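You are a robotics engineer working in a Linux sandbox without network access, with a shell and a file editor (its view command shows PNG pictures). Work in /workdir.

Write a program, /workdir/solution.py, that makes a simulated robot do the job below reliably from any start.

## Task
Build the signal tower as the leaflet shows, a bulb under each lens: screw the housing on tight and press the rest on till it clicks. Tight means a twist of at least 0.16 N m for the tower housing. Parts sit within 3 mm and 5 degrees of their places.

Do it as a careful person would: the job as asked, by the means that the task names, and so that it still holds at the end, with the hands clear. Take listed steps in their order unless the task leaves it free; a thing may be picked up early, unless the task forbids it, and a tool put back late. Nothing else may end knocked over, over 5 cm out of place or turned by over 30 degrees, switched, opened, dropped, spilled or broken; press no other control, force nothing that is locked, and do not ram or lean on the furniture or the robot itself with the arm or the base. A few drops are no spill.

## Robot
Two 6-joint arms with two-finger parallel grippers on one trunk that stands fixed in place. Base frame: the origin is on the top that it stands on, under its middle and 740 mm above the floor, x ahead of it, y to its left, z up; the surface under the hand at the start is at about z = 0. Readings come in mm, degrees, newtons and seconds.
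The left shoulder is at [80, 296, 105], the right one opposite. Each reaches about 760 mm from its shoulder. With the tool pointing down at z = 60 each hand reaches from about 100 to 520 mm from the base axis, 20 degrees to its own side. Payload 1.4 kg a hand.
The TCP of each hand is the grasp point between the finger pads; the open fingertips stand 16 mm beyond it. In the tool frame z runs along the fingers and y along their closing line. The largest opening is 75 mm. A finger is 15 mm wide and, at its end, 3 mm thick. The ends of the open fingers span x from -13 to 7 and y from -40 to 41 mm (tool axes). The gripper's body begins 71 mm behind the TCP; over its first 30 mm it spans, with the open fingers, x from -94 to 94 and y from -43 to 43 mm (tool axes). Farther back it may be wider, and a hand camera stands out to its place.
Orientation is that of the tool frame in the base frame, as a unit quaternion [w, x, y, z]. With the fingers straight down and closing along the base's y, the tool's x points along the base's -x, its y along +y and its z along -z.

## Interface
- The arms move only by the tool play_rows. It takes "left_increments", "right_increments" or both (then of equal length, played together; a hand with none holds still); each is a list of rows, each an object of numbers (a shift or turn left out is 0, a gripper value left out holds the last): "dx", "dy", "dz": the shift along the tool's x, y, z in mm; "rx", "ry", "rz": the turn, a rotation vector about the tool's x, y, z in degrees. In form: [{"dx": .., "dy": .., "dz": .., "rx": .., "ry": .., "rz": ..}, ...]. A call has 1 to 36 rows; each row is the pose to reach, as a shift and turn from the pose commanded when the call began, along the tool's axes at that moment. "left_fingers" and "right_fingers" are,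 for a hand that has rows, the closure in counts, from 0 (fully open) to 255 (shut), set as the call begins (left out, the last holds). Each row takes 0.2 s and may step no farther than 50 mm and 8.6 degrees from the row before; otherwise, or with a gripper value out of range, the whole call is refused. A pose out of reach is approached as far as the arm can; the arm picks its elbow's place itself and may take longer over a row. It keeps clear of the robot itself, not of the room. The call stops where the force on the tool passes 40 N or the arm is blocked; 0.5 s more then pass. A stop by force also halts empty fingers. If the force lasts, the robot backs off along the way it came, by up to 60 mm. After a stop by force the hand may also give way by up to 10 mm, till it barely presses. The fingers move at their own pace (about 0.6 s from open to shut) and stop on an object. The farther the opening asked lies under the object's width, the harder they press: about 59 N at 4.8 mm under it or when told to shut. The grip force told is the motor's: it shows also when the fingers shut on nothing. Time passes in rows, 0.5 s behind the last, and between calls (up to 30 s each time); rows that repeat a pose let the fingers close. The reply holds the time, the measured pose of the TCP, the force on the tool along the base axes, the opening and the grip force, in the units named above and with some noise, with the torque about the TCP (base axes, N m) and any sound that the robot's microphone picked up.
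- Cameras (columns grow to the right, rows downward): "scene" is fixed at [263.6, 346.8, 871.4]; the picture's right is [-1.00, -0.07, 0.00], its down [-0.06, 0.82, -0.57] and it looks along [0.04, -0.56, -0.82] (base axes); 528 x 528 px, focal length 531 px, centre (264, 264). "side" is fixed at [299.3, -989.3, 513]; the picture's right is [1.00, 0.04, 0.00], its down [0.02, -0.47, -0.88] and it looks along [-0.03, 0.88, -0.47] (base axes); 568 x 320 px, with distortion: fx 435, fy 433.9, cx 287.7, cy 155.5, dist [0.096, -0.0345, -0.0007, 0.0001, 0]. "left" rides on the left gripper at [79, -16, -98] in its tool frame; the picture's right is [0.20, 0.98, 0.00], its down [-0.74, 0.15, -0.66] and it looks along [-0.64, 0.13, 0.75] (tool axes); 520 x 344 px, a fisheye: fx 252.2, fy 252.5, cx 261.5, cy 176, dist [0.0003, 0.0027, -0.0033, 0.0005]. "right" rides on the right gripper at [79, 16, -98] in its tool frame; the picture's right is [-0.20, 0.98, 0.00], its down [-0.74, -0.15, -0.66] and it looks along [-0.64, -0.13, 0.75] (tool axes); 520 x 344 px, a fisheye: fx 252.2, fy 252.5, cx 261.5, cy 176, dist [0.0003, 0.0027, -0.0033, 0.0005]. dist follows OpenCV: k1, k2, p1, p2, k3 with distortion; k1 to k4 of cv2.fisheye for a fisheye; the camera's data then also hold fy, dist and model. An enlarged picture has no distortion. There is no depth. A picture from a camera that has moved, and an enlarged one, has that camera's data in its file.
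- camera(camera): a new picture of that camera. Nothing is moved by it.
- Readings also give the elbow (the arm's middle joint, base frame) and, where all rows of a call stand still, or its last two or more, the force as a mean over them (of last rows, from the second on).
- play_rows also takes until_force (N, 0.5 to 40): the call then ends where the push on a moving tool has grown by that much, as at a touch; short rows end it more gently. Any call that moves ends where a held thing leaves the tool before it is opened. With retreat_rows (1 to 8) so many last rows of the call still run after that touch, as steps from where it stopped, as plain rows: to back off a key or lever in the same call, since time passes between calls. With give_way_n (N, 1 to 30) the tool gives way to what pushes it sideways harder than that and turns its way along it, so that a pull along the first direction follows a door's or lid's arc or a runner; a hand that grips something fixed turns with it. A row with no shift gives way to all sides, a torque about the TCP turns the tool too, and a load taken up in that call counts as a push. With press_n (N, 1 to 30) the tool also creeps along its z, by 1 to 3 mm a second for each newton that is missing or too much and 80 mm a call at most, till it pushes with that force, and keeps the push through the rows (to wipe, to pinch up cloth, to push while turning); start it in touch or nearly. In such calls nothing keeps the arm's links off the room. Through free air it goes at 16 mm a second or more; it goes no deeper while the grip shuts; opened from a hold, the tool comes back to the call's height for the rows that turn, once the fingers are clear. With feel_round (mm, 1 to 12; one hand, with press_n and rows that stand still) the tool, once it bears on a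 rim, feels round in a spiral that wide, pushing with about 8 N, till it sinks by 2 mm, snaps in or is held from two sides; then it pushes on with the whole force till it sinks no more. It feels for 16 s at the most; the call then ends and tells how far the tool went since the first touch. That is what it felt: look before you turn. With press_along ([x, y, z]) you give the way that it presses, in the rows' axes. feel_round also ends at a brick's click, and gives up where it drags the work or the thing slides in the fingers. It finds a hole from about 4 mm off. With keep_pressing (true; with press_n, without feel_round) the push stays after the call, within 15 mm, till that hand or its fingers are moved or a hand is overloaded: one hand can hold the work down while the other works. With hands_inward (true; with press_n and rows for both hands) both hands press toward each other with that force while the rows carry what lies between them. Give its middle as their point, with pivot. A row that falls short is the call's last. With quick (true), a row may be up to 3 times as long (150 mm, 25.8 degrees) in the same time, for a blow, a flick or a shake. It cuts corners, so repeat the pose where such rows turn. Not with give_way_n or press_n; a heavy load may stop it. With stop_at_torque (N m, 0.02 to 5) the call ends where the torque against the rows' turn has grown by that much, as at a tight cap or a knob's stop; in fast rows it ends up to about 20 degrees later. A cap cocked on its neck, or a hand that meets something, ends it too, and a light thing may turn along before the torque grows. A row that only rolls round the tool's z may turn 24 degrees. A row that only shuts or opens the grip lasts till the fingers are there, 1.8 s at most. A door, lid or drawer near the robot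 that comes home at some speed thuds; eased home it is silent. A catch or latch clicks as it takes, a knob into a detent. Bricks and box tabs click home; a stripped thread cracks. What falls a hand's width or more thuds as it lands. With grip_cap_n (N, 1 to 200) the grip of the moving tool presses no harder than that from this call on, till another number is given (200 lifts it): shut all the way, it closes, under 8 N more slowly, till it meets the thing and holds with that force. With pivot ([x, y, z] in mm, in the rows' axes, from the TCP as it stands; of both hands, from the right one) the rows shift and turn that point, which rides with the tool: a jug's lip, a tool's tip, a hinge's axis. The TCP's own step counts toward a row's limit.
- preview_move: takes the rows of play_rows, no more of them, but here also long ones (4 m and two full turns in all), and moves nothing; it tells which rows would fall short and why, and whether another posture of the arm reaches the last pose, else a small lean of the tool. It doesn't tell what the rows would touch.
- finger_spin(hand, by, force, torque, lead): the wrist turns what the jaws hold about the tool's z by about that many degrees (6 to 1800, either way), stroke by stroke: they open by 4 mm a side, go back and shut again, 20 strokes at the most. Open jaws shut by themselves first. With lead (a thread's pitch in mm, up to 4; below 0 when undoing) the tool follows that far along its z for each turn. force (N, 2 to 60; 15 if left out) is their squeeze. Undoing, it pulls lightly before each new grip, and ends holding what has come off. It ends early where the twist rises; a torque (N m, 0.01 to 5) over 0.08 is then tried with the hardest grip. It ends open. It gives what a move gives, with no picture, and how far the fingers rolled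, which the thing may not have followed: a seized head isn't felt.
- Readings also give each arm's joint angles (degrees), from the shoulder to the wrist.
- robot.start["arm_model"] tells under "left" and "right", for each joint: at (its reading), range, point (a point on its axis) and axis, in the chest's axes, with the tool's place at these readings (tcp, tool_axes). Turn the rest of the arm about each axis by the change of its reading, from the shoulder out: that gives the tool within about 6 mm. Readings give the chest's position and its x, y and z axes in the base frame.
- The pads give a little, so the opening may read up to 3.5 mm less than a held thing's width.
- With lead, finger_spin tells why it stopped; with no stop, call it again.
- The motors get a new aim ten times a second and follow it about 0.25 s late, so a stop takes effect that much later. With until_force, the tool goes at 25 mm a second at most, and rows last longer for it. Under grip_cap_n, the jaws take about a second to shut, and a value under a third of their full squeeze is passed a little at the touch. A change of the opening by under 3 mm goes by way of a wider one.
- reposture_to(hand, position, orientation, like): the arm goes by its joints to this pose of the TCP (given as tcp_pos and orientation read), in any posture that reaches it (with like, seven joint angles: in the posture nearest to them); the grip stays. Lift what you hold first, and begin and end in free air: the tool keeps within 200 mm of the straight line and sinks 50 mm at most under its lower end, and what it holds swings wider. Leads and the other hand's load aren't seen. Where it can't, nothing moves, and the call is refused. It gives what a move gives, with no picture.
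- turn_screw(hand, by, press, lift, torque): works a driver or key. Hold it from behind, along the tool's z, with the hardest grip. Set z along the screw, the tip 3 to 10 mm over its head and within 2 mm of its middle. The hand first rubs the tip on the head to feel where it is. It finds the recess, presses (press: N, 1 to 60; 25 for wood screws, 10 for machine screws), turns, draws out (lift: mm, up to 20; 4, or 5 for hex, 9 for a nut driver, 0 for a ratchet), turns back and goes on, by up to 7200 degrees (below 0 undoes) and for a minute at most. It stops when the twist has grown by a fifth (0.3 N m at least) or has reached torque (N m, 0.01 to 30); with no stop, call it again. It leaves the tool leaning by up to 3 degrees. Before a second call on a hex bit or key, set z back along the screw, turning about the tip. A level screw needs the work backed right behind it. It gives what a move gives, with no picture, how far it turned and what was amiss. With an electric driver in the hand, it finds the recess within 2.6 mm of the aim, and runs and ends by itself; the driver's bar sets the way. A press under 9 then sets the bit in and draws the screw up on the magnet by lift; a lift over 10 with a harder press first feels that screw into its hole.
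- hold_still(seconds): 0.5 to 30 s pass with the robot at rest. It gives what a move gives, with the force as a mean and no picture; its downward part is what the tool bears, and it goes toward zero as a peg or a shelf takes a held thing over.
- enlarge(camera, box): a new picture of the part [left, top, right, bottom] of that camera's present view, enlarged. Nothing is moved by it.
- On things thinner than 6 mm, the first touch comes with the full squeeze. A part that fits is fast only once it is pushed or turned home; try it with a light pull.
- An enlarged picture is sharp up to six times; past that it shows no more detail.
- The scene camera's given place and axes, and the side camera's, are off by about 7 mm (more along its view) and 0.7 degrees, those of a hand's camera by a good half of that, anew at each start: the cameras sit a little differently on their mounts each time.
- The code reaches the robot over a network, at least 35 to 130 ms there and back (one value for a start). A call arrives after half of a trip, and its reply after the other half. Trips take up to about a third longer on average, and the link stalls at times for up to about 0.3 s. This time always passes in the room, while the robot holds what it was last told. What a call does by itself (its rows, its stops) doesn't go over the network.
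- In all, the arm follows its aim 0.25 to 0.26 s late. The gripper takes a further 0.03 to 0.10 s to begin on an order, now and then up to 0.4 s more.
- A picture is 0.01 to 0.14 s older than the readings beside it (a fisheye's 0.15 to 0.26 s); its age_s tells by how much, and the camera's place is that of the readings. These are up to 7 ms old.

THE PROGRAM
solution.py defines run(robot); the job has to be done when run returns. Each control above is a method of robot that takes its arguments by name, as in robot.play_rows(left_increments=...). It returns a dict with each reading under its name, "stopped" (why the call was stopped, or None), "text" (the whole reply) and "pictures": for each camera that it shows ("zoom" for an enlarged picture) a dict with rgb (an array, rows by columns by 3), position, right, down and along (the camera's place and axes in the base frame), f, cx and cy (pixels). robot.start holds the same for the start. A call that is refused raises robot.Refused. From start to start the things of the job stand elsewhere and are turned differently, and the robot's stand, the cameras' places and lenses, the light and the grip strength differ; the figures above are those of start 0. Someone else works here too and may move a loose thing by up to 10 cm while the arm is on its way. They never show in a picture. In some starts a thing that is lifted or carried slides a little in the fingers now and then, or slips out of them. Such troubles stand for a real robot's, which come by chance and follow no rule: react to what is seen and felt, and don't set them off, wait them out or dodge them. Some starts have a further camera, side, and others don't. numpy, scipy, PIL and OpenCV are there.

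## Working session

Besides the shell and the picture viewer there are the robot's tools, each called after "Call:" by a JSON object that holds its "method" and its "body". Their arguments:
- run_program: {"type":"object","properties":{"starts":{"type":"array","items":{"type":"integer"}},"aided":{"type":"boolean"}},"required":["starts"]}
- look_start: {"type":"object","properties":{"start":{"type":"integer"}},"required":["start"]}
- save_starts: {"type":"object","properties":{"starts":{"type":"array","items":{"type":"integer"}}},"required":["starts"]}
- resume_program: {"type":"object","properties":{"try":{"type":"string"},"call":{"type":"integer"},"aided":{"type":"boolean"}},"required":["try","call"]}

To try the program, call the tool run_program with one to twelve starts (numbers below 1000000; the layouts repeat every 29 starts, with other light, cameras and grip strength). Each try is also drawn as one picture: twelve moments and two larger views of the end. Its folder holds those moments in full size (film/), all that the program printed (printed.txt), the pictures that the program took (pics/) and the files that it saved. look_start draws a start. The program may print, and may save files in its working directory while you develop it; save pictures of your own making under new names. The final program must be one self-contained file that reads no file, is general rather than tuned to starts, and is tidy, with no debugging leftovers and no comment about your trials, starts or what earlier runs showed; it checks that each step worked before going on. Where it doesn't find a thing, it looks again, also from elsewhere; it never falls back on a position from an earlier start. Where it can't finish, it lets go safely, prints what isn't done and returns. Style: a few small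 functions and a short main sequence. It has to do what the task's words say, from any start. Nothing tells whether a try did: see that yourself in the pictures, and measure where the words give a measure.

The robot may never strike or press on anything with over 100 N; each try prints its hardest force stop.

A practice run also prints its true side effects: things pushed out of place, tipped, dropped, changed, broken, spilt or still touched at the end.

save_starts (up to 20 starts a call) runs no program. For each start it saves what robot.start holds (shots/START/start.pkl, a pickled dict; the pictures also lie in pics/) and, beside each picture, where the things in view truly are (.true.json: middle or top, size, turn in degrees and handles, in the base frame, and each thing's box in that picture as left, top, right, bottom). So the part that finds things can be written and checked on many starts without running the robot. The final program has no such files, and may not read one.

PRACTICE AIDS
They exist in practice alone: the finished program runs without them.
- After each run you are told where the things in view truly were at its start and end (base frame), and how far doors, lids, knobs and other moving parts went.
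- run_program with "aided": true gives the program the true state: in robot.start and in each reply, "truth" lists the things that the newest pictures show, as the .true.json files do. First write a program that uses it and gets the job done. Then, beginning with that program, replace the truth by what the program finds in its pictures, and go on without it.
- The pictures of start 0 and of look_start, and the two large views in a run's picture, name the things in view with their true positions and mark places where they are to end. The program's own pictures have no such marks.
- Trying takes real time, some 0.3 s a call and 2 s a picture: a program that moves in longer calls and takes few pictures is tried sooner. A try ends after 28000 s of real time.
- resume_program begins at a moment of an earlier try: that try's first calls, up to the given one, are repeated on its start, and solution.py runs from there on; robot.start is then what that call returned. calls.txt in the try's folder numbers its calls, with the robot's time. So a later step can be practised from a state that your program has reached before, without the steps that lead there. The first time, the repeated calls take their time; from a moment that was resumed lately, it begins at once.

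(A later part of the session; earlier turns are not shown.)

```bash
cd /workdir; wc -l src/*.py; cat solution.py; ls runs | tail -20
```

```text
  156 src/a_geometry.py
  129 src/b_vision.py
  267 src/c_parts.py
  186 src/d_arm.py
  214 src/e_cell.py
   81 src/f_task.py
  134 src/g_plan.py
  346 src/h_steps.py
 1513 total
import sys; sys.path.insert(0,'/workdir/dev')
from devrun import *
import devrun as D
rs=np.random.RandomState(int(time.time()*1e6)%100000)
_add0=D.add; _st=D.steadiest; done=set()
def upset(cell,kind):
    part=in_turn(cell,kind)[0]
    if kind=='bulb':
        arm=take(cell,kind); tcp,R=arm.pose(); arm.rise(90); cell.focus=arm.load().middle*[1,1,0]; arm.held=None; arm.play([{}]*5,opening=40); print('DROPPED')
    else:
        D.steadiest=lambda axis:_st(-axis)
        try:
            for _ in range(rs.randint(1,3)):
                part=in_turn(cell,kind)[0]; ferry(cell,part,cell.tower); part=cell.loose[-1]; print('TOPPLED',part.middle,part.axis)
        finally: D.steadiest=_st
        cell.loose.remove(part); cell.focus=part.middle*[1,1,0]+[20,-20,0]
    for t in cell.look and cell.call('camera',camera='scene').get('truth',[]):
        if np.linalg.norm((t['centre']-cell.focus)[:2])<90: print('TRUE',{k:v for k,v in t.items() if k in('name','centre','yaw','tilt')})
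def add(cell,kind):
    n=len(cell.tower)
    if n not in done and n in PICK and kind not in cell.missing():
        done.add(n); upset(cell,kind)
    _add0(cell,kind)
PICK=set(rs.choice([2,4,6,8],2,replace=False))|set(rs.choice([1,3,5,7,9,10,11],2,replace=False))
D.add=add
028_start5
029_start9
030_start10
030_start43
030_start52
030_start53
030_start54
030_start55
030_start56
030_start57
030_start60
030_start63
030_start66
030_start67
031_start12
031_start17
031_start2
031_start20
031_start22
031_start24
```

```bash
cd /workdir; cat src/a_geometry.py src/b_vision.py
```

```text
"""Build the signal tower: housing, four times bulb and lens, buzzer, cap.

The parts are found by fitting their turned outlines to the pictures. The same sightings
calibrate the arms and the cameras. Lengths are in mm, in the robot's base frame.
"""
from collections import Counter
from contextlib import suppress
from copy import copy

import cv2
import numpy as np
from scipy.optimize import least_squares
from scipy.sparse.csgraph import shortest_path
from scipy.spatial import cKDTree
from scipy.spatial.transform import Rotation

UP = np.array([0., 0., 1.])
ORDER = ["housing", "bulb", "blue", "bulb", "green", "bulb", "orange", "bulb", "red", "buzzer", "cap"]


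class Trouble(Exception):
    """A step did not work."""


class NoWay(Trouble):
    """An arm cannot get there."""


# ---------------------------------------------------------------- geometry

def unit(v):
    return v / (np.linalg.norm(v, axis=-1, keepdims=True) + 1e-12)


def dot(a, b):
    return np.sum(a * b, axis=-1)


def turned(R, v):
    return (R @ v[..., None])[..., 0]


def rotation(vector):
    return Rotation.from_rotvec(vector).as_matrix()


def heading(angle):
    return np.stack([np.cos(angle), np.sin(angle), 0 * angle], -1)


def angle_between(a, b):
    return np.degrees(np.arccos(np.clip(dot(a, b), -1, 1)))


def frame_about(axis, toward):
    """Axes with z along the axis and x as near as can be to the given direction."""
    y = unit(np.cross(axis, toward))
    return np.stack([np.cross(y, axis), y, axis + 0 * y], -1)


def grid(span, step):
    x = np.arange(-(span // step), span // step + 1) * step
    return np.stack(np.broadcast_arrays(x[None, :], x[:, None], 0.), -1)


def gaps_to(posts, points):
    """The distances from points to upright posts (x, y, radius, height); below 0 inside."""
    posts = np.reshape(posts, (-1, 4))
    beside = np.linalg.norm(points[..., None, :2] - posts[:, :2], axis=-1) - posts[:, 2]
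    above = points[..., None, 2] - posts[:, 3]
    return np.where((beside > 0) & (above > 0), np.hypot(beside, above), np.maximum(beside, above))


def tool_axes(azimuth, tilt):
    """The fingers close level and point down, leaning by the tilt toward the azimuth (radians)."""
    azimuth, tilt = np.broadcast_arrays(azimuth, tilt)
    z = np.sin(tilt)[..., None] * heading(azimuth) - np.cos(tilt)[..., None] * UP
    y = np.cross(UP, heading(azimuth))
    return np.stack([np.cross(y, z), y, z], -1)


# ---------------------------------------------------------------- kinematics

SHOULDER = {"left": np.array([60., 300., 105.]), "right": np.array([60., -300., 105.])}
OFFSET, UPPER_ARM, FOREARM, WRIST_LINK, TOOL = 20., 264., 252.3, 74.1, np.array([44., 0., 166.1])
LIMITS = np.radians([[-145, -85, 14, -71, -80, -115], [145, 115, 156, 99.5, 80, 115]])
HOME = np.radians([0, 25, 59, 96, 0, 0])
MOUNT = {"left": (np.array([78.8, -16.3, -97.8]), rotation(np.radians([-34.36, -27.98, 74.71]))),
         "right": (np.array([78.5, 16.3, -98.3]), rotation(np.radians([-29.49, -36.27, 96.79])))}


def chain(q):
    """Shoulder, elbow, wrist, wrist centre and TCP (from the first axis), and the tool's axes."""
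    out = heading(q[..., 0])
    across = np.cross(UP, out)
    points = [OFFSET * out]
    for length, pitch in zip((UPPER_ARM, FOREARM, WRIST_LINK), np.moveaxis(np.cumsum(q[..., 1:4], -1), -1, 0)):
        link = np.sin(pitch)[..., None] * out + np.cos(pitch)[..., None] * UP
        points.append(points[-1] + length * link)
    z = np.cos(q[..., 4:5]) * link + np.sin(q[..., 4:5]) * across
    x = np.cross(across, link)
    x = np.cos(q[..., 5:6]) * x + np.sin(q[..., 5:6]) * np.cross(z, x)
    R = np.stack([x, np.cross(z, x), z], -1)
    return [*points, points[-1] + R @ TOOL], R


def joints(tcp, R):
    """The inverse of chain; a pose out of reach gets a straight elbow."""
    centre = tcp - R @ TOOL
    out = unit(centre * [1, 1, 0])
    across = np.cross(UP, out)
    side = dot(R[..., 2], across)
    link = unit(R[..., 2] - side[..., None] * across)
    wrist = centre - WRIST_LINK * link - OFFSET * out
    bend = np.arccos(np.clip((dot(wrist, wrist) - UPPER_ARM ** 2 - FOREARM ** 2) / (2 * UPPER_ARM * FOREARM), -1, 1))
    lean = np.arctan2(dot(wrist, out), wrist[..., 2])
    lean = lean - np.arctan2(FOREARM * np.sin(bend), UPPER_ARM + FOREARM * np.cos(bend))
    pitch = np.arctan2(dot(link, out), link[..., 2]) % (2 * np.pi)
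    x = np.cross(across, link)
    roll = np.arctan2(dot(np.cross(x, R[..., 0]), R[..., 2]), dot(x, R[..., 0]))
    return np.stack([np.arctan2(out[..., 1], out[..., 0]), lean, bend, pitch - lean - bend, np.arcsin(side), roll], -1)


# What calibration finds for each arm and camera, by its likely size: shift and turn of the camera,
# then for an arm the joints' offsets, its own shift, the sag of shoulder and wrist, and its mount's lean.
ARM_SPREAD = np.r_[[3.] * 3, [.005] * 3, np.radians([.7, .7, .7, 4, 2.5, 2.5]), [4.] * 3, .005, .02, .012, .012]
FIXED_SPREAD = np.r_[[6.] * 3, [.01] * 3]


def joint_error(error, q):
    sag = np.zeros(np.shape(q))
    sag[..., 1] = error[15] * np.sin(q[..., 1])
    sag[..., 3] = error[16] * np.sin(q[..., 1:4].sum(-1))
    return error[6:12] + sag


def arm_frame(hand, error):
    """Where an arm's first axis truly stands, and its mount's axes."""
    axes = rotation([*error[17:], 0])
    return SHOULDER[hand] + error[12:15] + chain(HOME)[0][-1] - axes @ chain(HOME + error[6:12])[0][-1], axes


def true_pose(hand, error, q):
    (origin, axes), (points, R) = arm_frame(hand, error), chain(q)
    return origin + points[-1] @ axes.T, axes @ R


def true_camera(name, error, place, axes):
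    """Where a camera truly is, from the place and axes that its picture gives."""
    if name in MOUNT:
        R = axes @ MOUNT[name][1].T
        q = joints(place - R @ MOUNT[name][0] - SHOULDER[name], R)
        tcp, R = true_pose(name, error, q + joint_error(error, q))
        place, axes = tcp + R @ MOUNT[name][0], R @ MOUNT[name][1]
    return place + axes @ error[:3], axes @ rotation(error[3:6])


# ---------------------------------------------------------------- pictures

class View:
    """A picture with its camera."""

    def __init__(self, name, picture):
        self.name, self.rgb, self.blurred = name, picture["rgb"], {}
        axes = np.stack([picture["right"], picture["down"], picture["along"]], 1)
        self.told = np.array(picture["position"], float), Rotation.from_matrix(axes).as_matrix()
        self.eye, self.axes = self.told
        self.focal = np.array([picture["f"], picture.get("fy", picture["f"])])
        self.middle = np.array([picture["cx"], picture["cy"]]) - .5
        self.lens, self.dist = picture.get("model"), picture.get("dist")
        self.size = np.array(self.rgb.shape[1::-1])

    def correct(self, error):
        self.eye, self.axes = true_camera(self.name, error, *self.told)
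        return self

    def project(self, points):
        local = (points - self.eye) @ self.axes
        if self.lens == "fisheye":
            r = np.hypot(local[..., 0], local[..., 1]) + 1e-9
            angle = np.minimum(np.arctan2(r, local[..., 2]), 1.6)
            xy = local[..., :2] * (angle * np.polyval([*self.dist[::-1], 1], angle ** 2) / r)[..., None]
        else:
            xy = local[..., :2] / np.maximum(local[..., 2:], 1.)
            if self.lens == "radial":
                xy = xy * np.polyval([self.dist[1], self.dist[0], 1], np.minimum(dot(xy, xy), 1))[..., None]
        return xy * self.focal + self.middle

    def inside(self, pixels):
        ok = np.all((pixels > 2) & (pixels < self.size - 3), -1)
        return ok & (np.linalg.norm(pixels - self.middle, axis=-1) < 255) if self.lens == "fisheye" else ok

    def scale(self, point):
        """Pixels for each mm at this point."""
        return self.focal[0] / np.linalg.norm(point - self.eye)

    def colours(self, pixels, blur=1.):
        """The logarithm of the colour at these pixels, so that shade cancels in differences."""
        blur = round(max(blur, .5) * 2) / 2
        if blur not in self.blurred:
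            self.blurred[blur] = cv2.GaussianBlur(np.log(self.rgb.astype(np.float32) + 12), (0, 0), blur)
        count = pixels.size // 2
        rows = np.zeros((count // 1024 + 1, 1024, 2), np.float32)
        rows.reshape(-1, 2)[:count] = np.clip(pixels, -9, 9999).reshape(-1, 2)
        found = cv2.remap(self.blurred[blur], rows, None, cv2.INTER_LINEAR, None, cv2.BORDER_REPLICATE)
        return found.reshape(-1, 3)[:count].reshape(*pixels.shape[:-1], 3)

    def contrast(self, pixels, directions, blur=1.):
        step = directions * blur
        return np.linalg.norm(self.colours(pixels + step, blur) - self.colours(pixels - step, blur), axis=-1)


# ---------------------------------------------------------------- the leaflet

LEAFLET_WIDTH, LEAFLET_LENGTH, LEAFLET_DEPTH, LEAFLET_LEAN = 420., 297., 193., np.radians(27)
BLUE, GREEN, ORANGE, RED, INK = np.array([[-17, -12, -4], [-17, -6, -10], [-1, -6, -15], [-3, -16, -15], [-12] * 3]) / 10
# Place on the sheet, way to the blank paper on either side, and colour against that paper.
DRAWINGS = [(80, 219, 28, BLUE), (-163, 131, 28, GREEN), (0, 131, 28, ORANGE), (162, 131, 28, RED), (20, 61, 24, RED),
            (20, 40, 24, GREEN), (20, 17, 28, INK), (-163, 49, 29, INK), (142, 68, 38, INK), (142, 20, 38, INK),
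            (-162, 215, 45, INK), (-81, 219, 28, INK / 2), (-81, 15, 30, INK * .7), (162, 186, 29, BLUE * .3),
            (-81, 99, 29, GREEN * .3), (81, 99, 29, ORANGE * .3), (162, 99, 27, ORANGE * .3), (-163, 12, 29, RED * .35)]


def leaflet_fit(view, poses):
    """How many drawings show at each pose (x, y of the lower edge's middle, direction of that edge)."""
    along = heading(poses[:, 2])
    slope = np.sin(LEAFLET_LEAN) * np.cross(UP, along) + np.cos(LEAFLET_LEAN) * UP
    foot = poses * [1, 1, 0]
    total = np.zeros(len(poses))
    hopeful = np.flatnonzero(dot(np.cross(along, slope), view.eye - foot) > 0)
    for count, (u, w, beside, colour) in enumerate(DRAWINGS):
        hopeful = hopeful[total[hopeful] > 0] if count == 4 else hopeful
        if not len(hopeful):
            break
        places = u + beside * np.array([[0], [-1], [1]])
        pixels = view.project((foot[hopeful] + w * slope[hopeful])[:, None] + along[hopeful, None] * places)
        seen = view.colours(pixels, 1.5)
        miss = seen[:, :1] - seen[:, 1:] - colour
        miss -= .4 * miss.mean(-1, keepdims=True)
        match = np.maximum(1 - 2 * np.sqrt(dot(miss, miss).max(1) / (colour @ colour)), 0)
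        total[hopeful] += match * view.inside(pixels[:, 0])
    return total


def best_poses(views, middle, spans, steps, count):
    ranges = [m + np.arange(-a, a + 1e-6, b) for m, a, b in zip(middle, spans, steps)]
    poses = np.stack(np.meshgrid(*ranges), -1).reshape(-1, 3)
    scores = sum(leaflet_fit(view, poses) for view in views)
    return [(scores[i], poses[i]) for i in np.argsort(-scores)[:count]]


def find_leaflet(views):
    """The number of drawings seen, and the leaflet's pose."""
    rough = best_poses(views, (480, 0, 0), (300, 480, np.pi), (10, 10, .08), 20)
    return max((best_poses(views, pose, (12, 12, .08), (3, 3, .02), 1)[0] for _, pose in rough), key=lambda b: b[0])


def leaflet_faces(pose):
    """The leaflet and its prop as a prism: outward normals and their offsets."""
    along = heading(pose[2])
    back = np.cross(UP, along)
    foot = pose * [1, 1, 0]
    ridge = foot + LEAFLET_LENGTH * (np.sin(LEAFLET_LEAN) * back + np.cos(LEAFLET_LEAN) * UP)
    rear = foot + LEAFLET_DEPTH * back
    faces = [(unit(np.cross(along, ridge - foot)), foot), (unit(np.cross(ridge - rear, along)), rear), (UP, ridge),
             (along, foot + along * LEAFLET_WIDTH / 2), (-along, foot - along * LEAFLET_WIDTH / 2), (-back, foot)]
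    return np.array([n for n, _ in faces]), np.array([n @ p for n, p in faces])



def find_wall(views, leaflet):
    """The green wall just beyond the table's edge behind the leaflet: its normal and offset."""
    places = (grid(750, 15) + [380, 0, 0]).reshape(-1, 3)
    green = False
    for view in views:
        pixels = view.project(places)
        r, g, b = view.colours(pixels).T
        near = np.linalg.norm(places - view.eye, axis=1) < 5 * view.eye[2]
        green = green | view.inside(pixels) & near & (g > np.maximum(r, b) + .15)
    rear = leaflet * [1, 1, 0] + LEAFLET_DEPTH * np.cross(UP, heading(leaflet[2]))
    normals, offsets = np.cross(UP, heading(leaflet[2] + np.radians(np.arange(-30, 31, 2)))), np.arange(-30, 180, 10)
    beyond = ((places[green] - rear) @ normals.T)[..., None] - offsets
    votes = np.sum(np.sign(beyond) * (np.abs(beyond) < 60), 0)
    i, j = np.unravel_index(votes.argmax(), votes.shape)
    return normals[i], normals[i] @ rear + offsets[j] + 30
```

```bash
cd /workdir; cat src/c_parts.py src/d_arm.py
```

```text
# ---------------------------------------------------------------- the parts

# Outline (radius, height) from foot to top, and further rings that show: the hollow foot, a socket, the diodes.
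SHAPES = {"lens": ([(24.8, 0), (24.9, 33.3), (21.1, 34), (21.1, 39.4), (19.5, 41)], [(21.6, 0), (9.1, 41)]),
          "housing": ([(25.3, 0), (25, 33.4), (21, 34), (21, 39.4), (19.5, 41)], [(21, 0), (9.1, 41)]),
          "buzzer": ([(24.9, 0), (25, 23.3), (21, 24), (21, 29.4), (19.5, 31)], [(21.6, 0)]),
          "cap": ([(25, 0), (25, 15.3), (23.4, 17.8)], [(21.6, 0)]),
          "bulb": ([(7.35, 0), (7.35, 8.3), (8.4, 8.7), (8.4, 24.4), (6.9, 26)],
                   [(3.85, 26), (8.6, 11.8), (8.5, 15.4), (8.6, 18.4), (8.5, 22)]),
          "base": ([(45.3, 0), (45.2, 7.5), (20.1, 8), (20.1, 18.4), (18.5, 20)], [])}
HUES = {"blue": (-.6, -.15, .8), "green": (-.7, .7, 0), "orange": (.65, .1, -.75), "red": (.82, -.4, -.42)}
MARKS = {**HUES, "bulb": (.4, .4, -.8)}     # a bulb shows by its yellow diodes


class Part:
    """A turned part, placed by the middle of its foot and its axis."""

    def __init__(self, kind, foot, axis=UP, score=0.):
        self.kind, self.foot, self.axis, self.score = kind, np.array(foot, float), axis, score
        outline, self.rings = SHAPES.get(kind, SHAPES["lens"])
        self.outline = np.array(outline, float)
        self.radius, self.height = self.outline.max(0)

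    @property
    def middle(self):
        return self.foot + self.axis * self.height / 2

    @property
    def depth(self):
        """How far it reaches below its middle."""
        return self.height / 2 * abs(self.axis[2]) + self.radius * np.hypot(*self.axis[:2])

    @property
    def fallen(self):
        return self.axis[2] < .85

    def moved(self, shift, R=np.eye(3), pivot=0.):
        return Part(self.kind, R @ (self.foot - pivot) + pivot + shift, R @ self.axis, self.score)

    def pointing(self, axis):
        return Part(self.kind, self.middle - axis * self.height / 2, axis, self.score)

    def settled(self):
        return self.pointing(UP) if self.axis[2] > .99 else self

    def overlaps(self, other):
        return np.hypot(*(self.middle - other.middle)[:2]) < self.radius + other.radius - 8

    def holds(self, points):
        offset = points - self.foot
        z = offset @ self.axis
        radius = np.interp(z, self.outline[:, 1], self.outline[:, 0], 0, 0)
        return dot(offset, offset) - z * z < radius * (radius - .1) - 1e-6

    def ring_at(self, radius, height, eye, angles):
        """Points of a ring round the axis; the angles count from the side that faces the eye."""
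        return self.foot + (radius * heading(angles) + height * UP) @ frame_about(self.axis, eye - self.foot).T

    def edges(self, eye):
        """Points on its rims and on its flanks as seen from the eye, and the edges' directions there."""
        blurred = self.kind == "bulb" and np.linalg.norm(eye - self.foot) > 220
        rings = [*self.outline, *self.rings[:1 if blurred else None]]
        angles = np.linspace(0, 2 * np.pi, 41)[1:]
        points = [self.ring_at(r, z, eye, angles) for r, z in rings]
        tangents = [self.ring_at(1, 0, eye, angles + np.pi / 2) - self.foot] * len(rings)
        away = np.linalg.norm(np.cross(eye - self.foot, self.axis))
        for (r, low), (r_top, high) in zip(self.outline, self.outline[1:]):
            if high - low > 5 and away > r:
                for z in np.arange(low + 1, high - .5, 2):
                    radius = np.interp(z, (low, high), (r, r_top))
                    points.append(self.ring_at(radius, z, eye, np.arccos(r / away) * np.array([-1, 1])))
                    tangents.append([self.axis] * 2)
        return np.vstack(points), np.vstack(tangents)

    def balls(self):
        r = min(self.radius, self.height / 2)
        middles = self.ring_at(self.radius - r, self.height / 2, np.array([1., 9e3, 1.]), np.arange(6) * np.pi / 3)
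        return np.c_[middles, [r * 1.15] * 6]


def visible_edges(view, parts, others=()):
    """The parts' edge points that show in the view, their pixels and the edges' normals there."""
    points, tangents = map(np.vstack, zip(*[part.edges(view.eye) for part in parts]))
    rays = points[:, None] + unit(view.eye - points)[:, None] * np.linspace(.8, 9, 14)[:, None] ** 2
    shown = ~np.any([part.holds(rays).any(1) for part in (*parts, *others)], 0)
    points, tangents = points[shown], tangents[shown]
    pixels = view.project(points)
    return points, pixels, unit(view.project(points + .1 * tangents) - pixels)[:, ::-1] * [-1, 1]


def edge_score(view, pixels, normals):
    """From 0 to 1: how well edges of the picture run through these pixels."""
    across, along = view.contrast(pixels, normals), view.contrast(pixels, normals[..., ::-1] * [1, -1])
    return np.sum(across ** 2 / (across ** 2 + 4 * along ** 2 + .002) * view.inside(pixels), -1) / max(len(normals), 25)


def slide(view, parts, shifts, others=()):
    """The best of these shifts for the parts, and its score."""
    points, _, normals = visible_edges(view, parts, others)
    scores = edge_score(view, view.project(points[::2] + shifts[:, None]), normals[::2])
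    return shifts[scores.argmax()], scores.max()


def nearest_edges(view, pixels, normals, reach):
    """How far along its normal the best edge lies from each pixel, and that edge's contrast."""
    steps = np.linspace(-reach, reach, 31)
    contrast = view.contrast(pixels[:, None] + normals[:, None] * steps[:, None], normals[:, None])
    before, at, after = contrast[:, :-2], contrast[:, 1:-1], contrast[:, 2:]
    peaks = at * (at >= before) * (at > after)
    best = np.arange(len(pixels)), (peaks * np.exp(-3 * (steps[1:-1] / reach) ** 2)).argmax(1)
    rest = np.clip(.5 * (before - after)[best] / np.minimum((before - 2 * at + after)[best], -1e-9), -.5, .5)
    return steps[1 + best[1]] + rest * reach / 15, peaks[best] * view.inside(pixels)


def fit(view, parts, loose=30., lean=8., others=(), reaches=(2.5, 1.8, 1.2, .8, .6, .6)):
    """Move the parts as one body onto the picture's edges; loose (mm) and lean (degrees) say how freely."""
    stiffness = 1 / np.r_[np.ones(3) * loose, np.radians([lean] * 3)] ** 2
    total = np.zeros(6)
    for reach in reaches:
        pivot = parts[-1].middle
        reach = max(reach * view.scale(pivot), 1.5)
        points, pixels, normals = visible_edges(view, parts, others)
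        misses, contrast = nearest_edges(view, pixels, normals, reach)
        slopes = np.stack([dot(view.project(points + .1 * way) - pixels, normals) * 10 for way in np.eye(3)], 1)
        slopes = np.c_[slopes, np.cross(points - pivot, slopes)]
        step, noise = np.zeros(6), reach / 2
        for _ in range(6):
            weights = contrast / (contrast + .05) / (1 + ((misses - slopes @ step) / noise) ** 2) ** 2
            noise = max(reach / 4, .4)
            weighted = slopes.T * weights / (2 * noise) ** 2
            step = np.linalg.solve(weighted @ slopes + np.diag(stiffness), weighted @ misses - stiffness * total)
        total += step
        parts = [part.moved(step[:3], rotation(step[3:]), pivot) for part in parts]
    return parts, edge_score(view, *visible_edges(view, parts, others)[1:])


def locate(view, parts, span, lean, others=()):
    """The parts as they show within the span of where they should be, and how well they fit there."""
    axes = frame_about(unit(parts[-1].middle - view.eye), UP)
    fits = []
    for depth in np.linspace(-.8, .8, 5) * span:
        shift = slide(view, parts, (grid(span, 1).reshape(-1, 3) + depth * UP) @ axes.T, others)[0]
        fits.append(fit(view, [part.moved(shift) for part in parts], 10, lean, others))
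    return max(fits, key=lambda found: found[1] - .003 * np.linalg.norm(found[0][-1].middle - parts[-1].middle))


def tints(view, part):
    """The colours of a part's centre, top and flank, against the table round it."""
    def tint(radius, height, arc=np.pi):
        return np.median(view.colours(view.project(part.ring_at(radius, height, view.eye, np.linspace(-arc, arc, 24)))), 0)
    table = tint(part.radius + 14, 0, 2.2)
    top, flank = part.outline[-1], part.outline[1]
    return (tint(top[0] * .15, top[1]) - table, tint(top[0] * .8, top[1]) - table,
            tint(flank[0], flank[1] * .7, 1.2) - table)


def ring_votes(view, radius, height, places, step):
    """For each place of a grid, how well a level ring of this radius shows above it."""
    flat = view.colours(view.project(places + height * UP))
    gradient = cv2.Sobel(flat, -1, 1, 0) + 1j * cv2.Sobel(flat, -1, 0, 1)
    field = (gradient ** 2).sum(-1) / ((np.abs(gradient) ** 2).sum(-1) + .1)
    offsets = grid(radius + 3 * step, step)
    offsets = offsets[..., 0] + 1j * offsets[..., 1]
    ring = np.exp(-((np.abs(offsets) - radius) / step) ** 2)
    ring = ring / ring.sum() * np.exp(2j * np.angle(offsets))
    return cv2.filter2D(field.real, -1, ring.real) + cv2.filter2D(field.imag, -1, ring.imag)


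def candidates(view, shape, middle, span):
    """This shape at the places on the table where it fits the view."""
    model = Part(shape, (0, 0, 0))
    radius, height = model.outline[1 if shape == "base" else -2]
    step = 1.2 if shape == "bulb" else 2.
    places = grid(span, step) + middle
    votes = ring_votes(view, radius - .5, height + .5, places, step)
    peaks = np.argwhere((votes == cv2.dilate(votes, np.ones((9, 9)))) & (votes > .2))
    peaks = peaks[view.inside(view.project(places[tuple(peaks.T)] + model.middle))]
    for peak in sorted(map(tuple, peaks), key=lambda p: -votes[p])[:25]:
        shift, score = slide(view, [model.moved(places[peak])], grid(4, 1).reshape(-1, 3))
        if score > .4:
            yield Part(shape, places[peak] + shift, UP, score)


def kind_of(view, part):
    """What a fitted shape is by its colours, or None."""
    centre, top, flank = tints(view, part)
    hue = flank - flank.mean()
    plain = np.linalg.norm(hue) < .2
    marked = np.linalg.norm(centre - top) > .35
    if np.ptp(top) > .35:
        return None
    if part.kind in ("base", "buzzer"):
        return part.kind if plain and not marked and top.mean() < -.1 and flank.mean() < -.3 else None
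    if top.mean() < 0:
        return None
    if part.kind == "bulb":
        return "bulb" if centre[0] - centre[2] > .35 and centre[0] > top[0] - .3 else None
    if part.kind == "cap":
        return "cap" if plain and not marked and top.mean() > .1 else None
    if plain:
        return "housing" if marked else None
    return max(HUES, key=lambda name: hue @ HUES[name])


def resting(kind, place, axis):
    """A part with this axis that rests on this place."""
    part = Part(kind, (0, 0, 0), axis, 1.)
    return part.moved(place - part.middle + part.depth * UP)


def any_pose(view, kind, place, others):
    """The part as it best fits the view round this place: upright, upside down or on its side."""
    shifts = grid(9, 1).reshape(-1, 3) * (1 if kind == "bulb" else 2)
    ray = view.eye - place
    places = place + unit(ray) * (np.array([[-14], [0], [14]]) if np.linalg.norm(ray) < 250 else [[0]])
    poses = [resting(kind, at, axis) for axis in (UP, -UP, *heading(np.radians(np.arange(0, 360, 20)))) for at in places]
    slid = sorted(((*slide(view, [pose], shifts, others), pose) for pose in poses), key=lambda found: -found[1])
    (part,), _ = max((fit(view, [pose.moved(shift)], 3, 8, others) for shift, _, pose in slid[:8]), key=lambda f: f[1])
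    (part,), score = max((locate(view, [part.pointing(way * part.axis)], 4, 8, others) for way in (1, -1)), key=lambda f: f[1])
    return Part(kind, part.foot, part.axis, score).settled()


def has_colour(view, part):
    """Whether the part shows the colour of its kind, however it lies."""
    section = part.middle + grid(part.radius, part.radius / 9) @ frame_about(unit(view.eye - part.middle), heading(1.)).T
    around = part.middle * [1, 1, 0] + (part.radius + 20) * heading(np.arange(25) / 4)
    tint = view.colours(view.project(section[part.holds(section)]), .5) - np.median(view.colours(view.project(around)), 0)
    if part.kind in MARKS:
        return np.percentile(tint @ MARKS[part.kind], 87) > .15
    return np.ptp(np.median(tint, 0)) < .25 and (part.kind != "buzzer" or np.median(tint) < -.3)


def blobs(view, kind, middle, span):
    """Places on the table where something of this kind's size and colour stands out, the clearest first."""
    radius = Part(kind, middle).radius
    places = grid(span + 5 * radius, radius / 6) + middle * [1, 1, 0]
    pixels = view.project(places + radius * UP)
    flat = np.uint8(view.colours(pixels) * 45)
    tint = (flat.astype(float) - cv2.medianBlur(flat, 41)) / 45
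    unlike = np.clip(tint @ MARKS[kind] if kind in MARKS else np.linalg.norm(tint, axis=-1), 0, .5)
    unlike = cv2.GaussianBlur(unlike, (0, 0), 4) - cv2.GaussianBlur(unlike, (0, 0), 10)
    peaks = (unlike == cv2.dilate(unlike, np.ones((9, 9)))) & (unlike > (.015 if kind == "bulb" else .06))
    peaks &= view.inside(pixels) & (np.linalg.norm((places - middle)[..., :2], axis=-1) < span)
    return list(places[peaks][np.argsort(-unlike[peaks])])


FINGER_RIM = np.array([[6.5, 44.2, -12.8], [6.5, 39.9, 13.7], [6.5, 37.5, 14.2], [-3.5, 37.5, 14.2], [-19.5, 37.5, -1.8]])


def find_tcp(views):
    """Where the TCP lies in a hand camera's own axes, from the rims of the open fingers in its views."""
    place, axes = MOUNT[views[0].name]
    sides = np.diff(FINGER_RIM, axis=0)
    points = (FINGER_RIM[:-1] + np.linspace(.1, .9, 5)[:, None, None] * sides).reshape(-1, 3)
    points, ahead = [np.vstack([p, p * [1, -1, 1]]) @ axes for p in (points, points + np.tile(sides, (5, 1)) / 50)]
    tcp = -place @ axes
    for span, step in ((13, 1.), (1.5, .25)):
        trials = tcp + (grid(span, step) + grid(span, step)[0, :, :1, None, None] * UP).reshape(-1, 3)
        scores = 0
        for view in views:
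            def project(local):
                return view.project(view.eye + local @ view.axes.T)
            normals = unit(project(tcp + ahead) - project(tcp + points))[:, ::-1] * [-1, 1]
            scores += edge_score(view, project(trials[:, None] + points), normals)
        tcp = trials[scores.argmax()]
    return tcp

# ---------------------------------------------------------------- moving an arm

FULL_OPENING = 75.
FINGER = np.array([[1, 2, 12, 4], [-1, 4, 1, 7], [-16, 3, -2, 4], [-3, 8, -18, 9], [-30, 4, -18, 8], [-5, 17, -42, 14],
                   [-40, 14, -44, 15], [-80, 14, -52, 15]])     # balls: x, y beyond the pad, z, radius
BODY = np.array([[-20, 20, -80, 28], [-20, -20, -80, 28], [-70, 20, -80, 28], [-70, -20, -80, 28], [-44, 0, -120, 36],
                 [40, 0, -112, 16], [-44, 0, -166, 42]])
STAND = [(-8, 0, 50, 55), (-10, 0, 40, 110), (-35, 0, 35, 260), (-90, 0, 50, 800)]      # posts: x, y, radius, height
FEET = [(x, side * 300 + y, radius, height) for side in (-1, 1) for x, y, radius, height in
        ((85, 0, 44, 146), (45, 42, 48, 90), (45, -42, 48, 90), (0, 42, 48, 90), (0, -42, 48, 90))]


class Arm:
    """One arm, moved in true poses: its calibration stands between them and its readings."""

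    def __init__(self, cell, hand):
        self.cell, self.hand = cell, hand
        self.held = None        # the part in the fingers, placed in the tool's frame
        self.shunned = []       # postures in which it met with trouble
        cramped = angle_between(self.pose()[1][:, 2], -UP) > 10
        self.rest = self.q() if cramped else self.posture(self.q()[0], 200, 150, 0.)

    @property
    def other(self):
        return next(arm for arm in self.cell.arms if arm is not self)

    @property
    def error(self):
        return self.cell.errors[self.hand]

    def reading(self, name):
        return self.cell.reply[f"{self.hand}_{name}"]

    def read_pose(self):
        return np.array(self.reading("tcp_pos")), Rotation.from_quat(np.roll(self.reading("orientation"), -1)).as_matrix()

    def q(self):
        tcp, R = self.read_pose()
        q = joints(tcp - SHOULDER[self.hand], R)
        return q + joint_error(self.error, q)

    def pose(self, q=None):
        return true_pose(self.hand, self.error, self.q() if q is None else q)

    def solve(self, tcp, R):
        origin, axes = arm_frame(self.hand, self.error)
        return joints((tcp - origin) @ axes, axes.T @ R)

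    def leeway(self, q):
        """Degrees to the nearest joint limit."""
        both = np.stack([q, q - joint_error(self.error, q)])
        return np.degrees(np.minimum(both - LIMITS[0], LIMITS[1] - both).min(axis=(0, -1)))

    def load(self):
        return self.held.moved(*self.pose())

    def hold(self, part):
        tcp, R = self.pose()
        self.held = part.moved(-R.T @ tcp, R.T)

    def grips(self, part):
        return abs(self.reading("opening") - 2 * part.radius + 1) < 4

    def balls(self, q, opening, loaded=False):
        """Fingers, hand and links as balls: their middles and radii."""
        (shoulder, elbow, wrist, centre, tcp), R = chain(q)
        finger = FINGER + [0, opening / 2, 0, 0]
        local = [finger, finger * [1, -1, 1, 1], [[*(MOUNT[self.hand][0] + [6, 0, -7]), 20]], BODY]
        if loaded:
            local.insert(0, self.held.balls())
        local = np.vstack(local)
        motor = centre + 55 * unit(np.cross(centre - wrist, np.cross(UP, shoulder)))
        links = [motor, wrist, elbow] + [a + t * (b - a) for a, b in ((wrist, elbow), (elbow, shoulder))
                                         for t in (.16, .32, .48, .64, .8)]
        middles = np.concatenate([tcp[..., None, :] + local[:, :3] @ np.swapaxes(R, -1, -2), np.stack(links, -2)], -2)
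        origin, axes = arm_frame(self.hand, self.error)
        return origin + middles @ axes.T, np.r_[local[:, 3], 38, 44, 52, [36] * 10]

    def clearance(self, q, opening, posts, planning=False):
        """The least distance to anything else in each posture; a plan takes the other arm to be at rest."""
        middles, radii = self.balls(q, opening, self.held and not planning)
        gap = np.minimum(gaps_to([*posts, *STAND], middles).min(-1), middles[..., 2] + np.where(radii < 10, 15, 0))
        if self.cell.leaflet is not None:
            normals, offsets = leaflet_faces(self.cell.leaflet)
            gap = np.minimum(gap, (middles @ normals.T - offsets).max(-1) - 8)
            gap = np.minimum(gap, self.cell.wall[1] - middles @ self.cell.wall[0])
        other = self.other
        others, sizes = other.balls(other.rest if planning else other.q(), FULL_OPENING)
        others, sizes = others[sizes > 14], sizes[sizes > 14]
        squares = dot(middles, middles)[..., None] - 2 * middles @ others.T + dot(others, others)
        gap = np.minimum(gap, (np.sqrt(np.abs(squares)) - sizes).min(-1) - 15)
        hand, upper_arm = middles[..., :-13, :], middles[..., None, -5:, :]
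        own = np.minimum(gaps_to(FEET, hand).min(-1), np.linalg.norm(hand[..., None, :] - upper_arm, axis=-1).min(-1) - 30)
        own = np.interp(own - radii[:-13], (-99, 2, 19, 999), (-99, 2, 4, 984))     # the robot wants 15 mm more from itself
        return np.minimum((gap - radii).min(-1), own.min(-1))

    def posture(self, pan, radius, height, tilt, turn=0.):
        """Joints for a TCP given about the arm's first axis (angles in radians)."""
        pan, radius, height = np.broadcast_arrays(pan, radius, height)
        tcp = radius[..., None] * heading(pan) + (height - SHOULDER[self.hand][2])[..., None] * UP
        return joints(tcp, tool_axes(pan + turn, tilt))

    def route(self, goal):
        """Postures that lead to the goal well clear of everything."""
        start, opening, posts = self.q(), self.reading("opening"), self.cell.posts()
        nodes = [start, goal]
        for q in (start, goal):
            tcp, R = self.pose(q)
            nodes += [self.solve(tcp + rise * UP, R) for rise in (35, 80)]
            nodes += [self.posture(q[0], *rest) for rest in ((190, 120, .2), (190, 240, .5), (300, 150, .4),
                                                             (330, 290, .6), (470, 170, .6), (400, 400, 1.1))]
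        nodes = np.array([q for i, q in enumerate(nodes) if i < 2 or self.leeway(q) > 0])
        costs = np.zeros((len(nodes), len(nodes)))
        least = min(5, self.clearance(nodes[:2], opening, posts).min() - 2)
        for i, j in zip(*np.triu_indices(len(nodes), 1)):
            length = np.linalg.norm((nodes[i] - nodes[j]) * [400, 400, 300, 200, 150, 80])
            gaps = self.clearance(np.linspace(nodes[i], nodes[j], int(length / 20) + 3), opening, posts)
            if gaps.min() > least:
                costs[i, j] = 20 + length * (1 + np.mean(np.maximum(45 - gaps, 0) ** 2) / 30)
        before = shortest_path(costs, directed=False, indices=1, return_predecessors=True)[1]
        if before[0] < 0:
            raise NoWay(f"the {self.hand} arm has no clear way")
        path = [0]
        while path[-1] != 1:
            path.append(before[path[-1]])
        return nodes[path]

    def rows(self, postures):
        """The rows that lead through these true postures."""
        here, axes = self.read_pose()
        points, R = chain(postures - joint_error(self.error, postures))
        shifts = (points[-1] + SHOULDER[self.hand] - here) @ axes
        turns = Rotation.from_matrix(axes.T @ R).as_rotvec(degrees=True)
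        return [dict(zip(("dx", "dy", "dz", "rx", "ry", "rz"), row)) for row in np.c_[shifts, turns].tolist()]

    def play(self, rows, opening=None, **options):
        options[f"{self.hand}_increments"] = rows
        if opening is not None:
            options[f"{self.hand}_fingers"] = int(round(255 * (1 - opening / FULL_OPENING)))
        return self.cell.act("play_rows", **options)

    def follow(self, postures, step=35, **options):
        """Pass through the postures in rows of at most this step, easing in and out; a stop is trouble."""
        fine = np.vstack([np.linspace(a, b, 200) for a, b in zip(postures, postures[1:])])
        tcp, R = self.pose(fine)
        turns = Rotation.from_matrix(R[1:] @ np.swapaxes(R[:-1], 1, 2)).magnitude()
        turns = np.degrees(np.maximum(turns, np.abs(np.diff(fine, axis=0)).max(1)))
        way = np.r_[0, np.cumsum(np.maximum(np.linalg.norm(np.diff(tcp, axis=0), axis=1) / step, turns / 6.5) + 1e-9)]
        marks = np.cumsum(np.convolve(np.ones(int(way[-1]) + 1), np.ones(1 if way[-1] < .5 else 3)))
        marks = np.stack([np.interp(marks / marks[-1] * way[-1], way, column) for column in fine.T], 1)
        settling = 8 if fine[-1, 2] < np.radians(40) else 2     # a stretched arm swings on
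        for piece in np.array_split(marks, len(marks) // (36 - settling) + 1):
            stopped = self.play(self.rows(np.vstack([piece, *[piece[-1]] * settling])), **options)
            if stopped:
                raise Trouble(f"the {self.hand} arm was stopped: {stopped}")
        if np.linalg.norm(self.pose()[0] - tcp[-1]) > 18:
            raise Trouble(f"the {self.hand} arm fell short")

    def travel(self, goal, **options):
        if np.abs(goal - self.q()).max() > .02 or options:
            self.follow(self.route(goal), **options)

    def shift(self, tcp, R, step=20, **options):
        """Go straight to a pose nearby."""
        here, axes = self.pose()
        turn = Rotation.from_matrix(R @ axes.T).as_rotvec()
        share = np.linspace(0, 1, 6)[:, None]
        self.follow(self.solve(here + share * (tcp - here), rotation(share * turn) @ axes), step, **options)

    def move(self, tcp, R, within=2., step=20):
        """Shift, and take up what the joints' friction leaves over."""
        for _ in range(3):
            here, axes = self.pose()
            if np.linalg.norm(tcp - here) > within or np.linalg.norm(R - axes) > .03:
                self.shift(tcp, R, step)
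        if np.linalg.norm(tcp - self.pose()[0]) > within + 5:
            raise Trouble(f"the {self.hand} hand does not get to its place")

    def rise(self, height):
        tcp, R = self.pose()
        self.shift(tcp + height * UP, R)

    def press(self, force, rows=8, **options):
        """Creep straight down till the tool pushes with this force."""
        return self.play([{}] * rows, press_n=force, press_along=(-UP @ self.pose()[1]).tolist(), **options)
```

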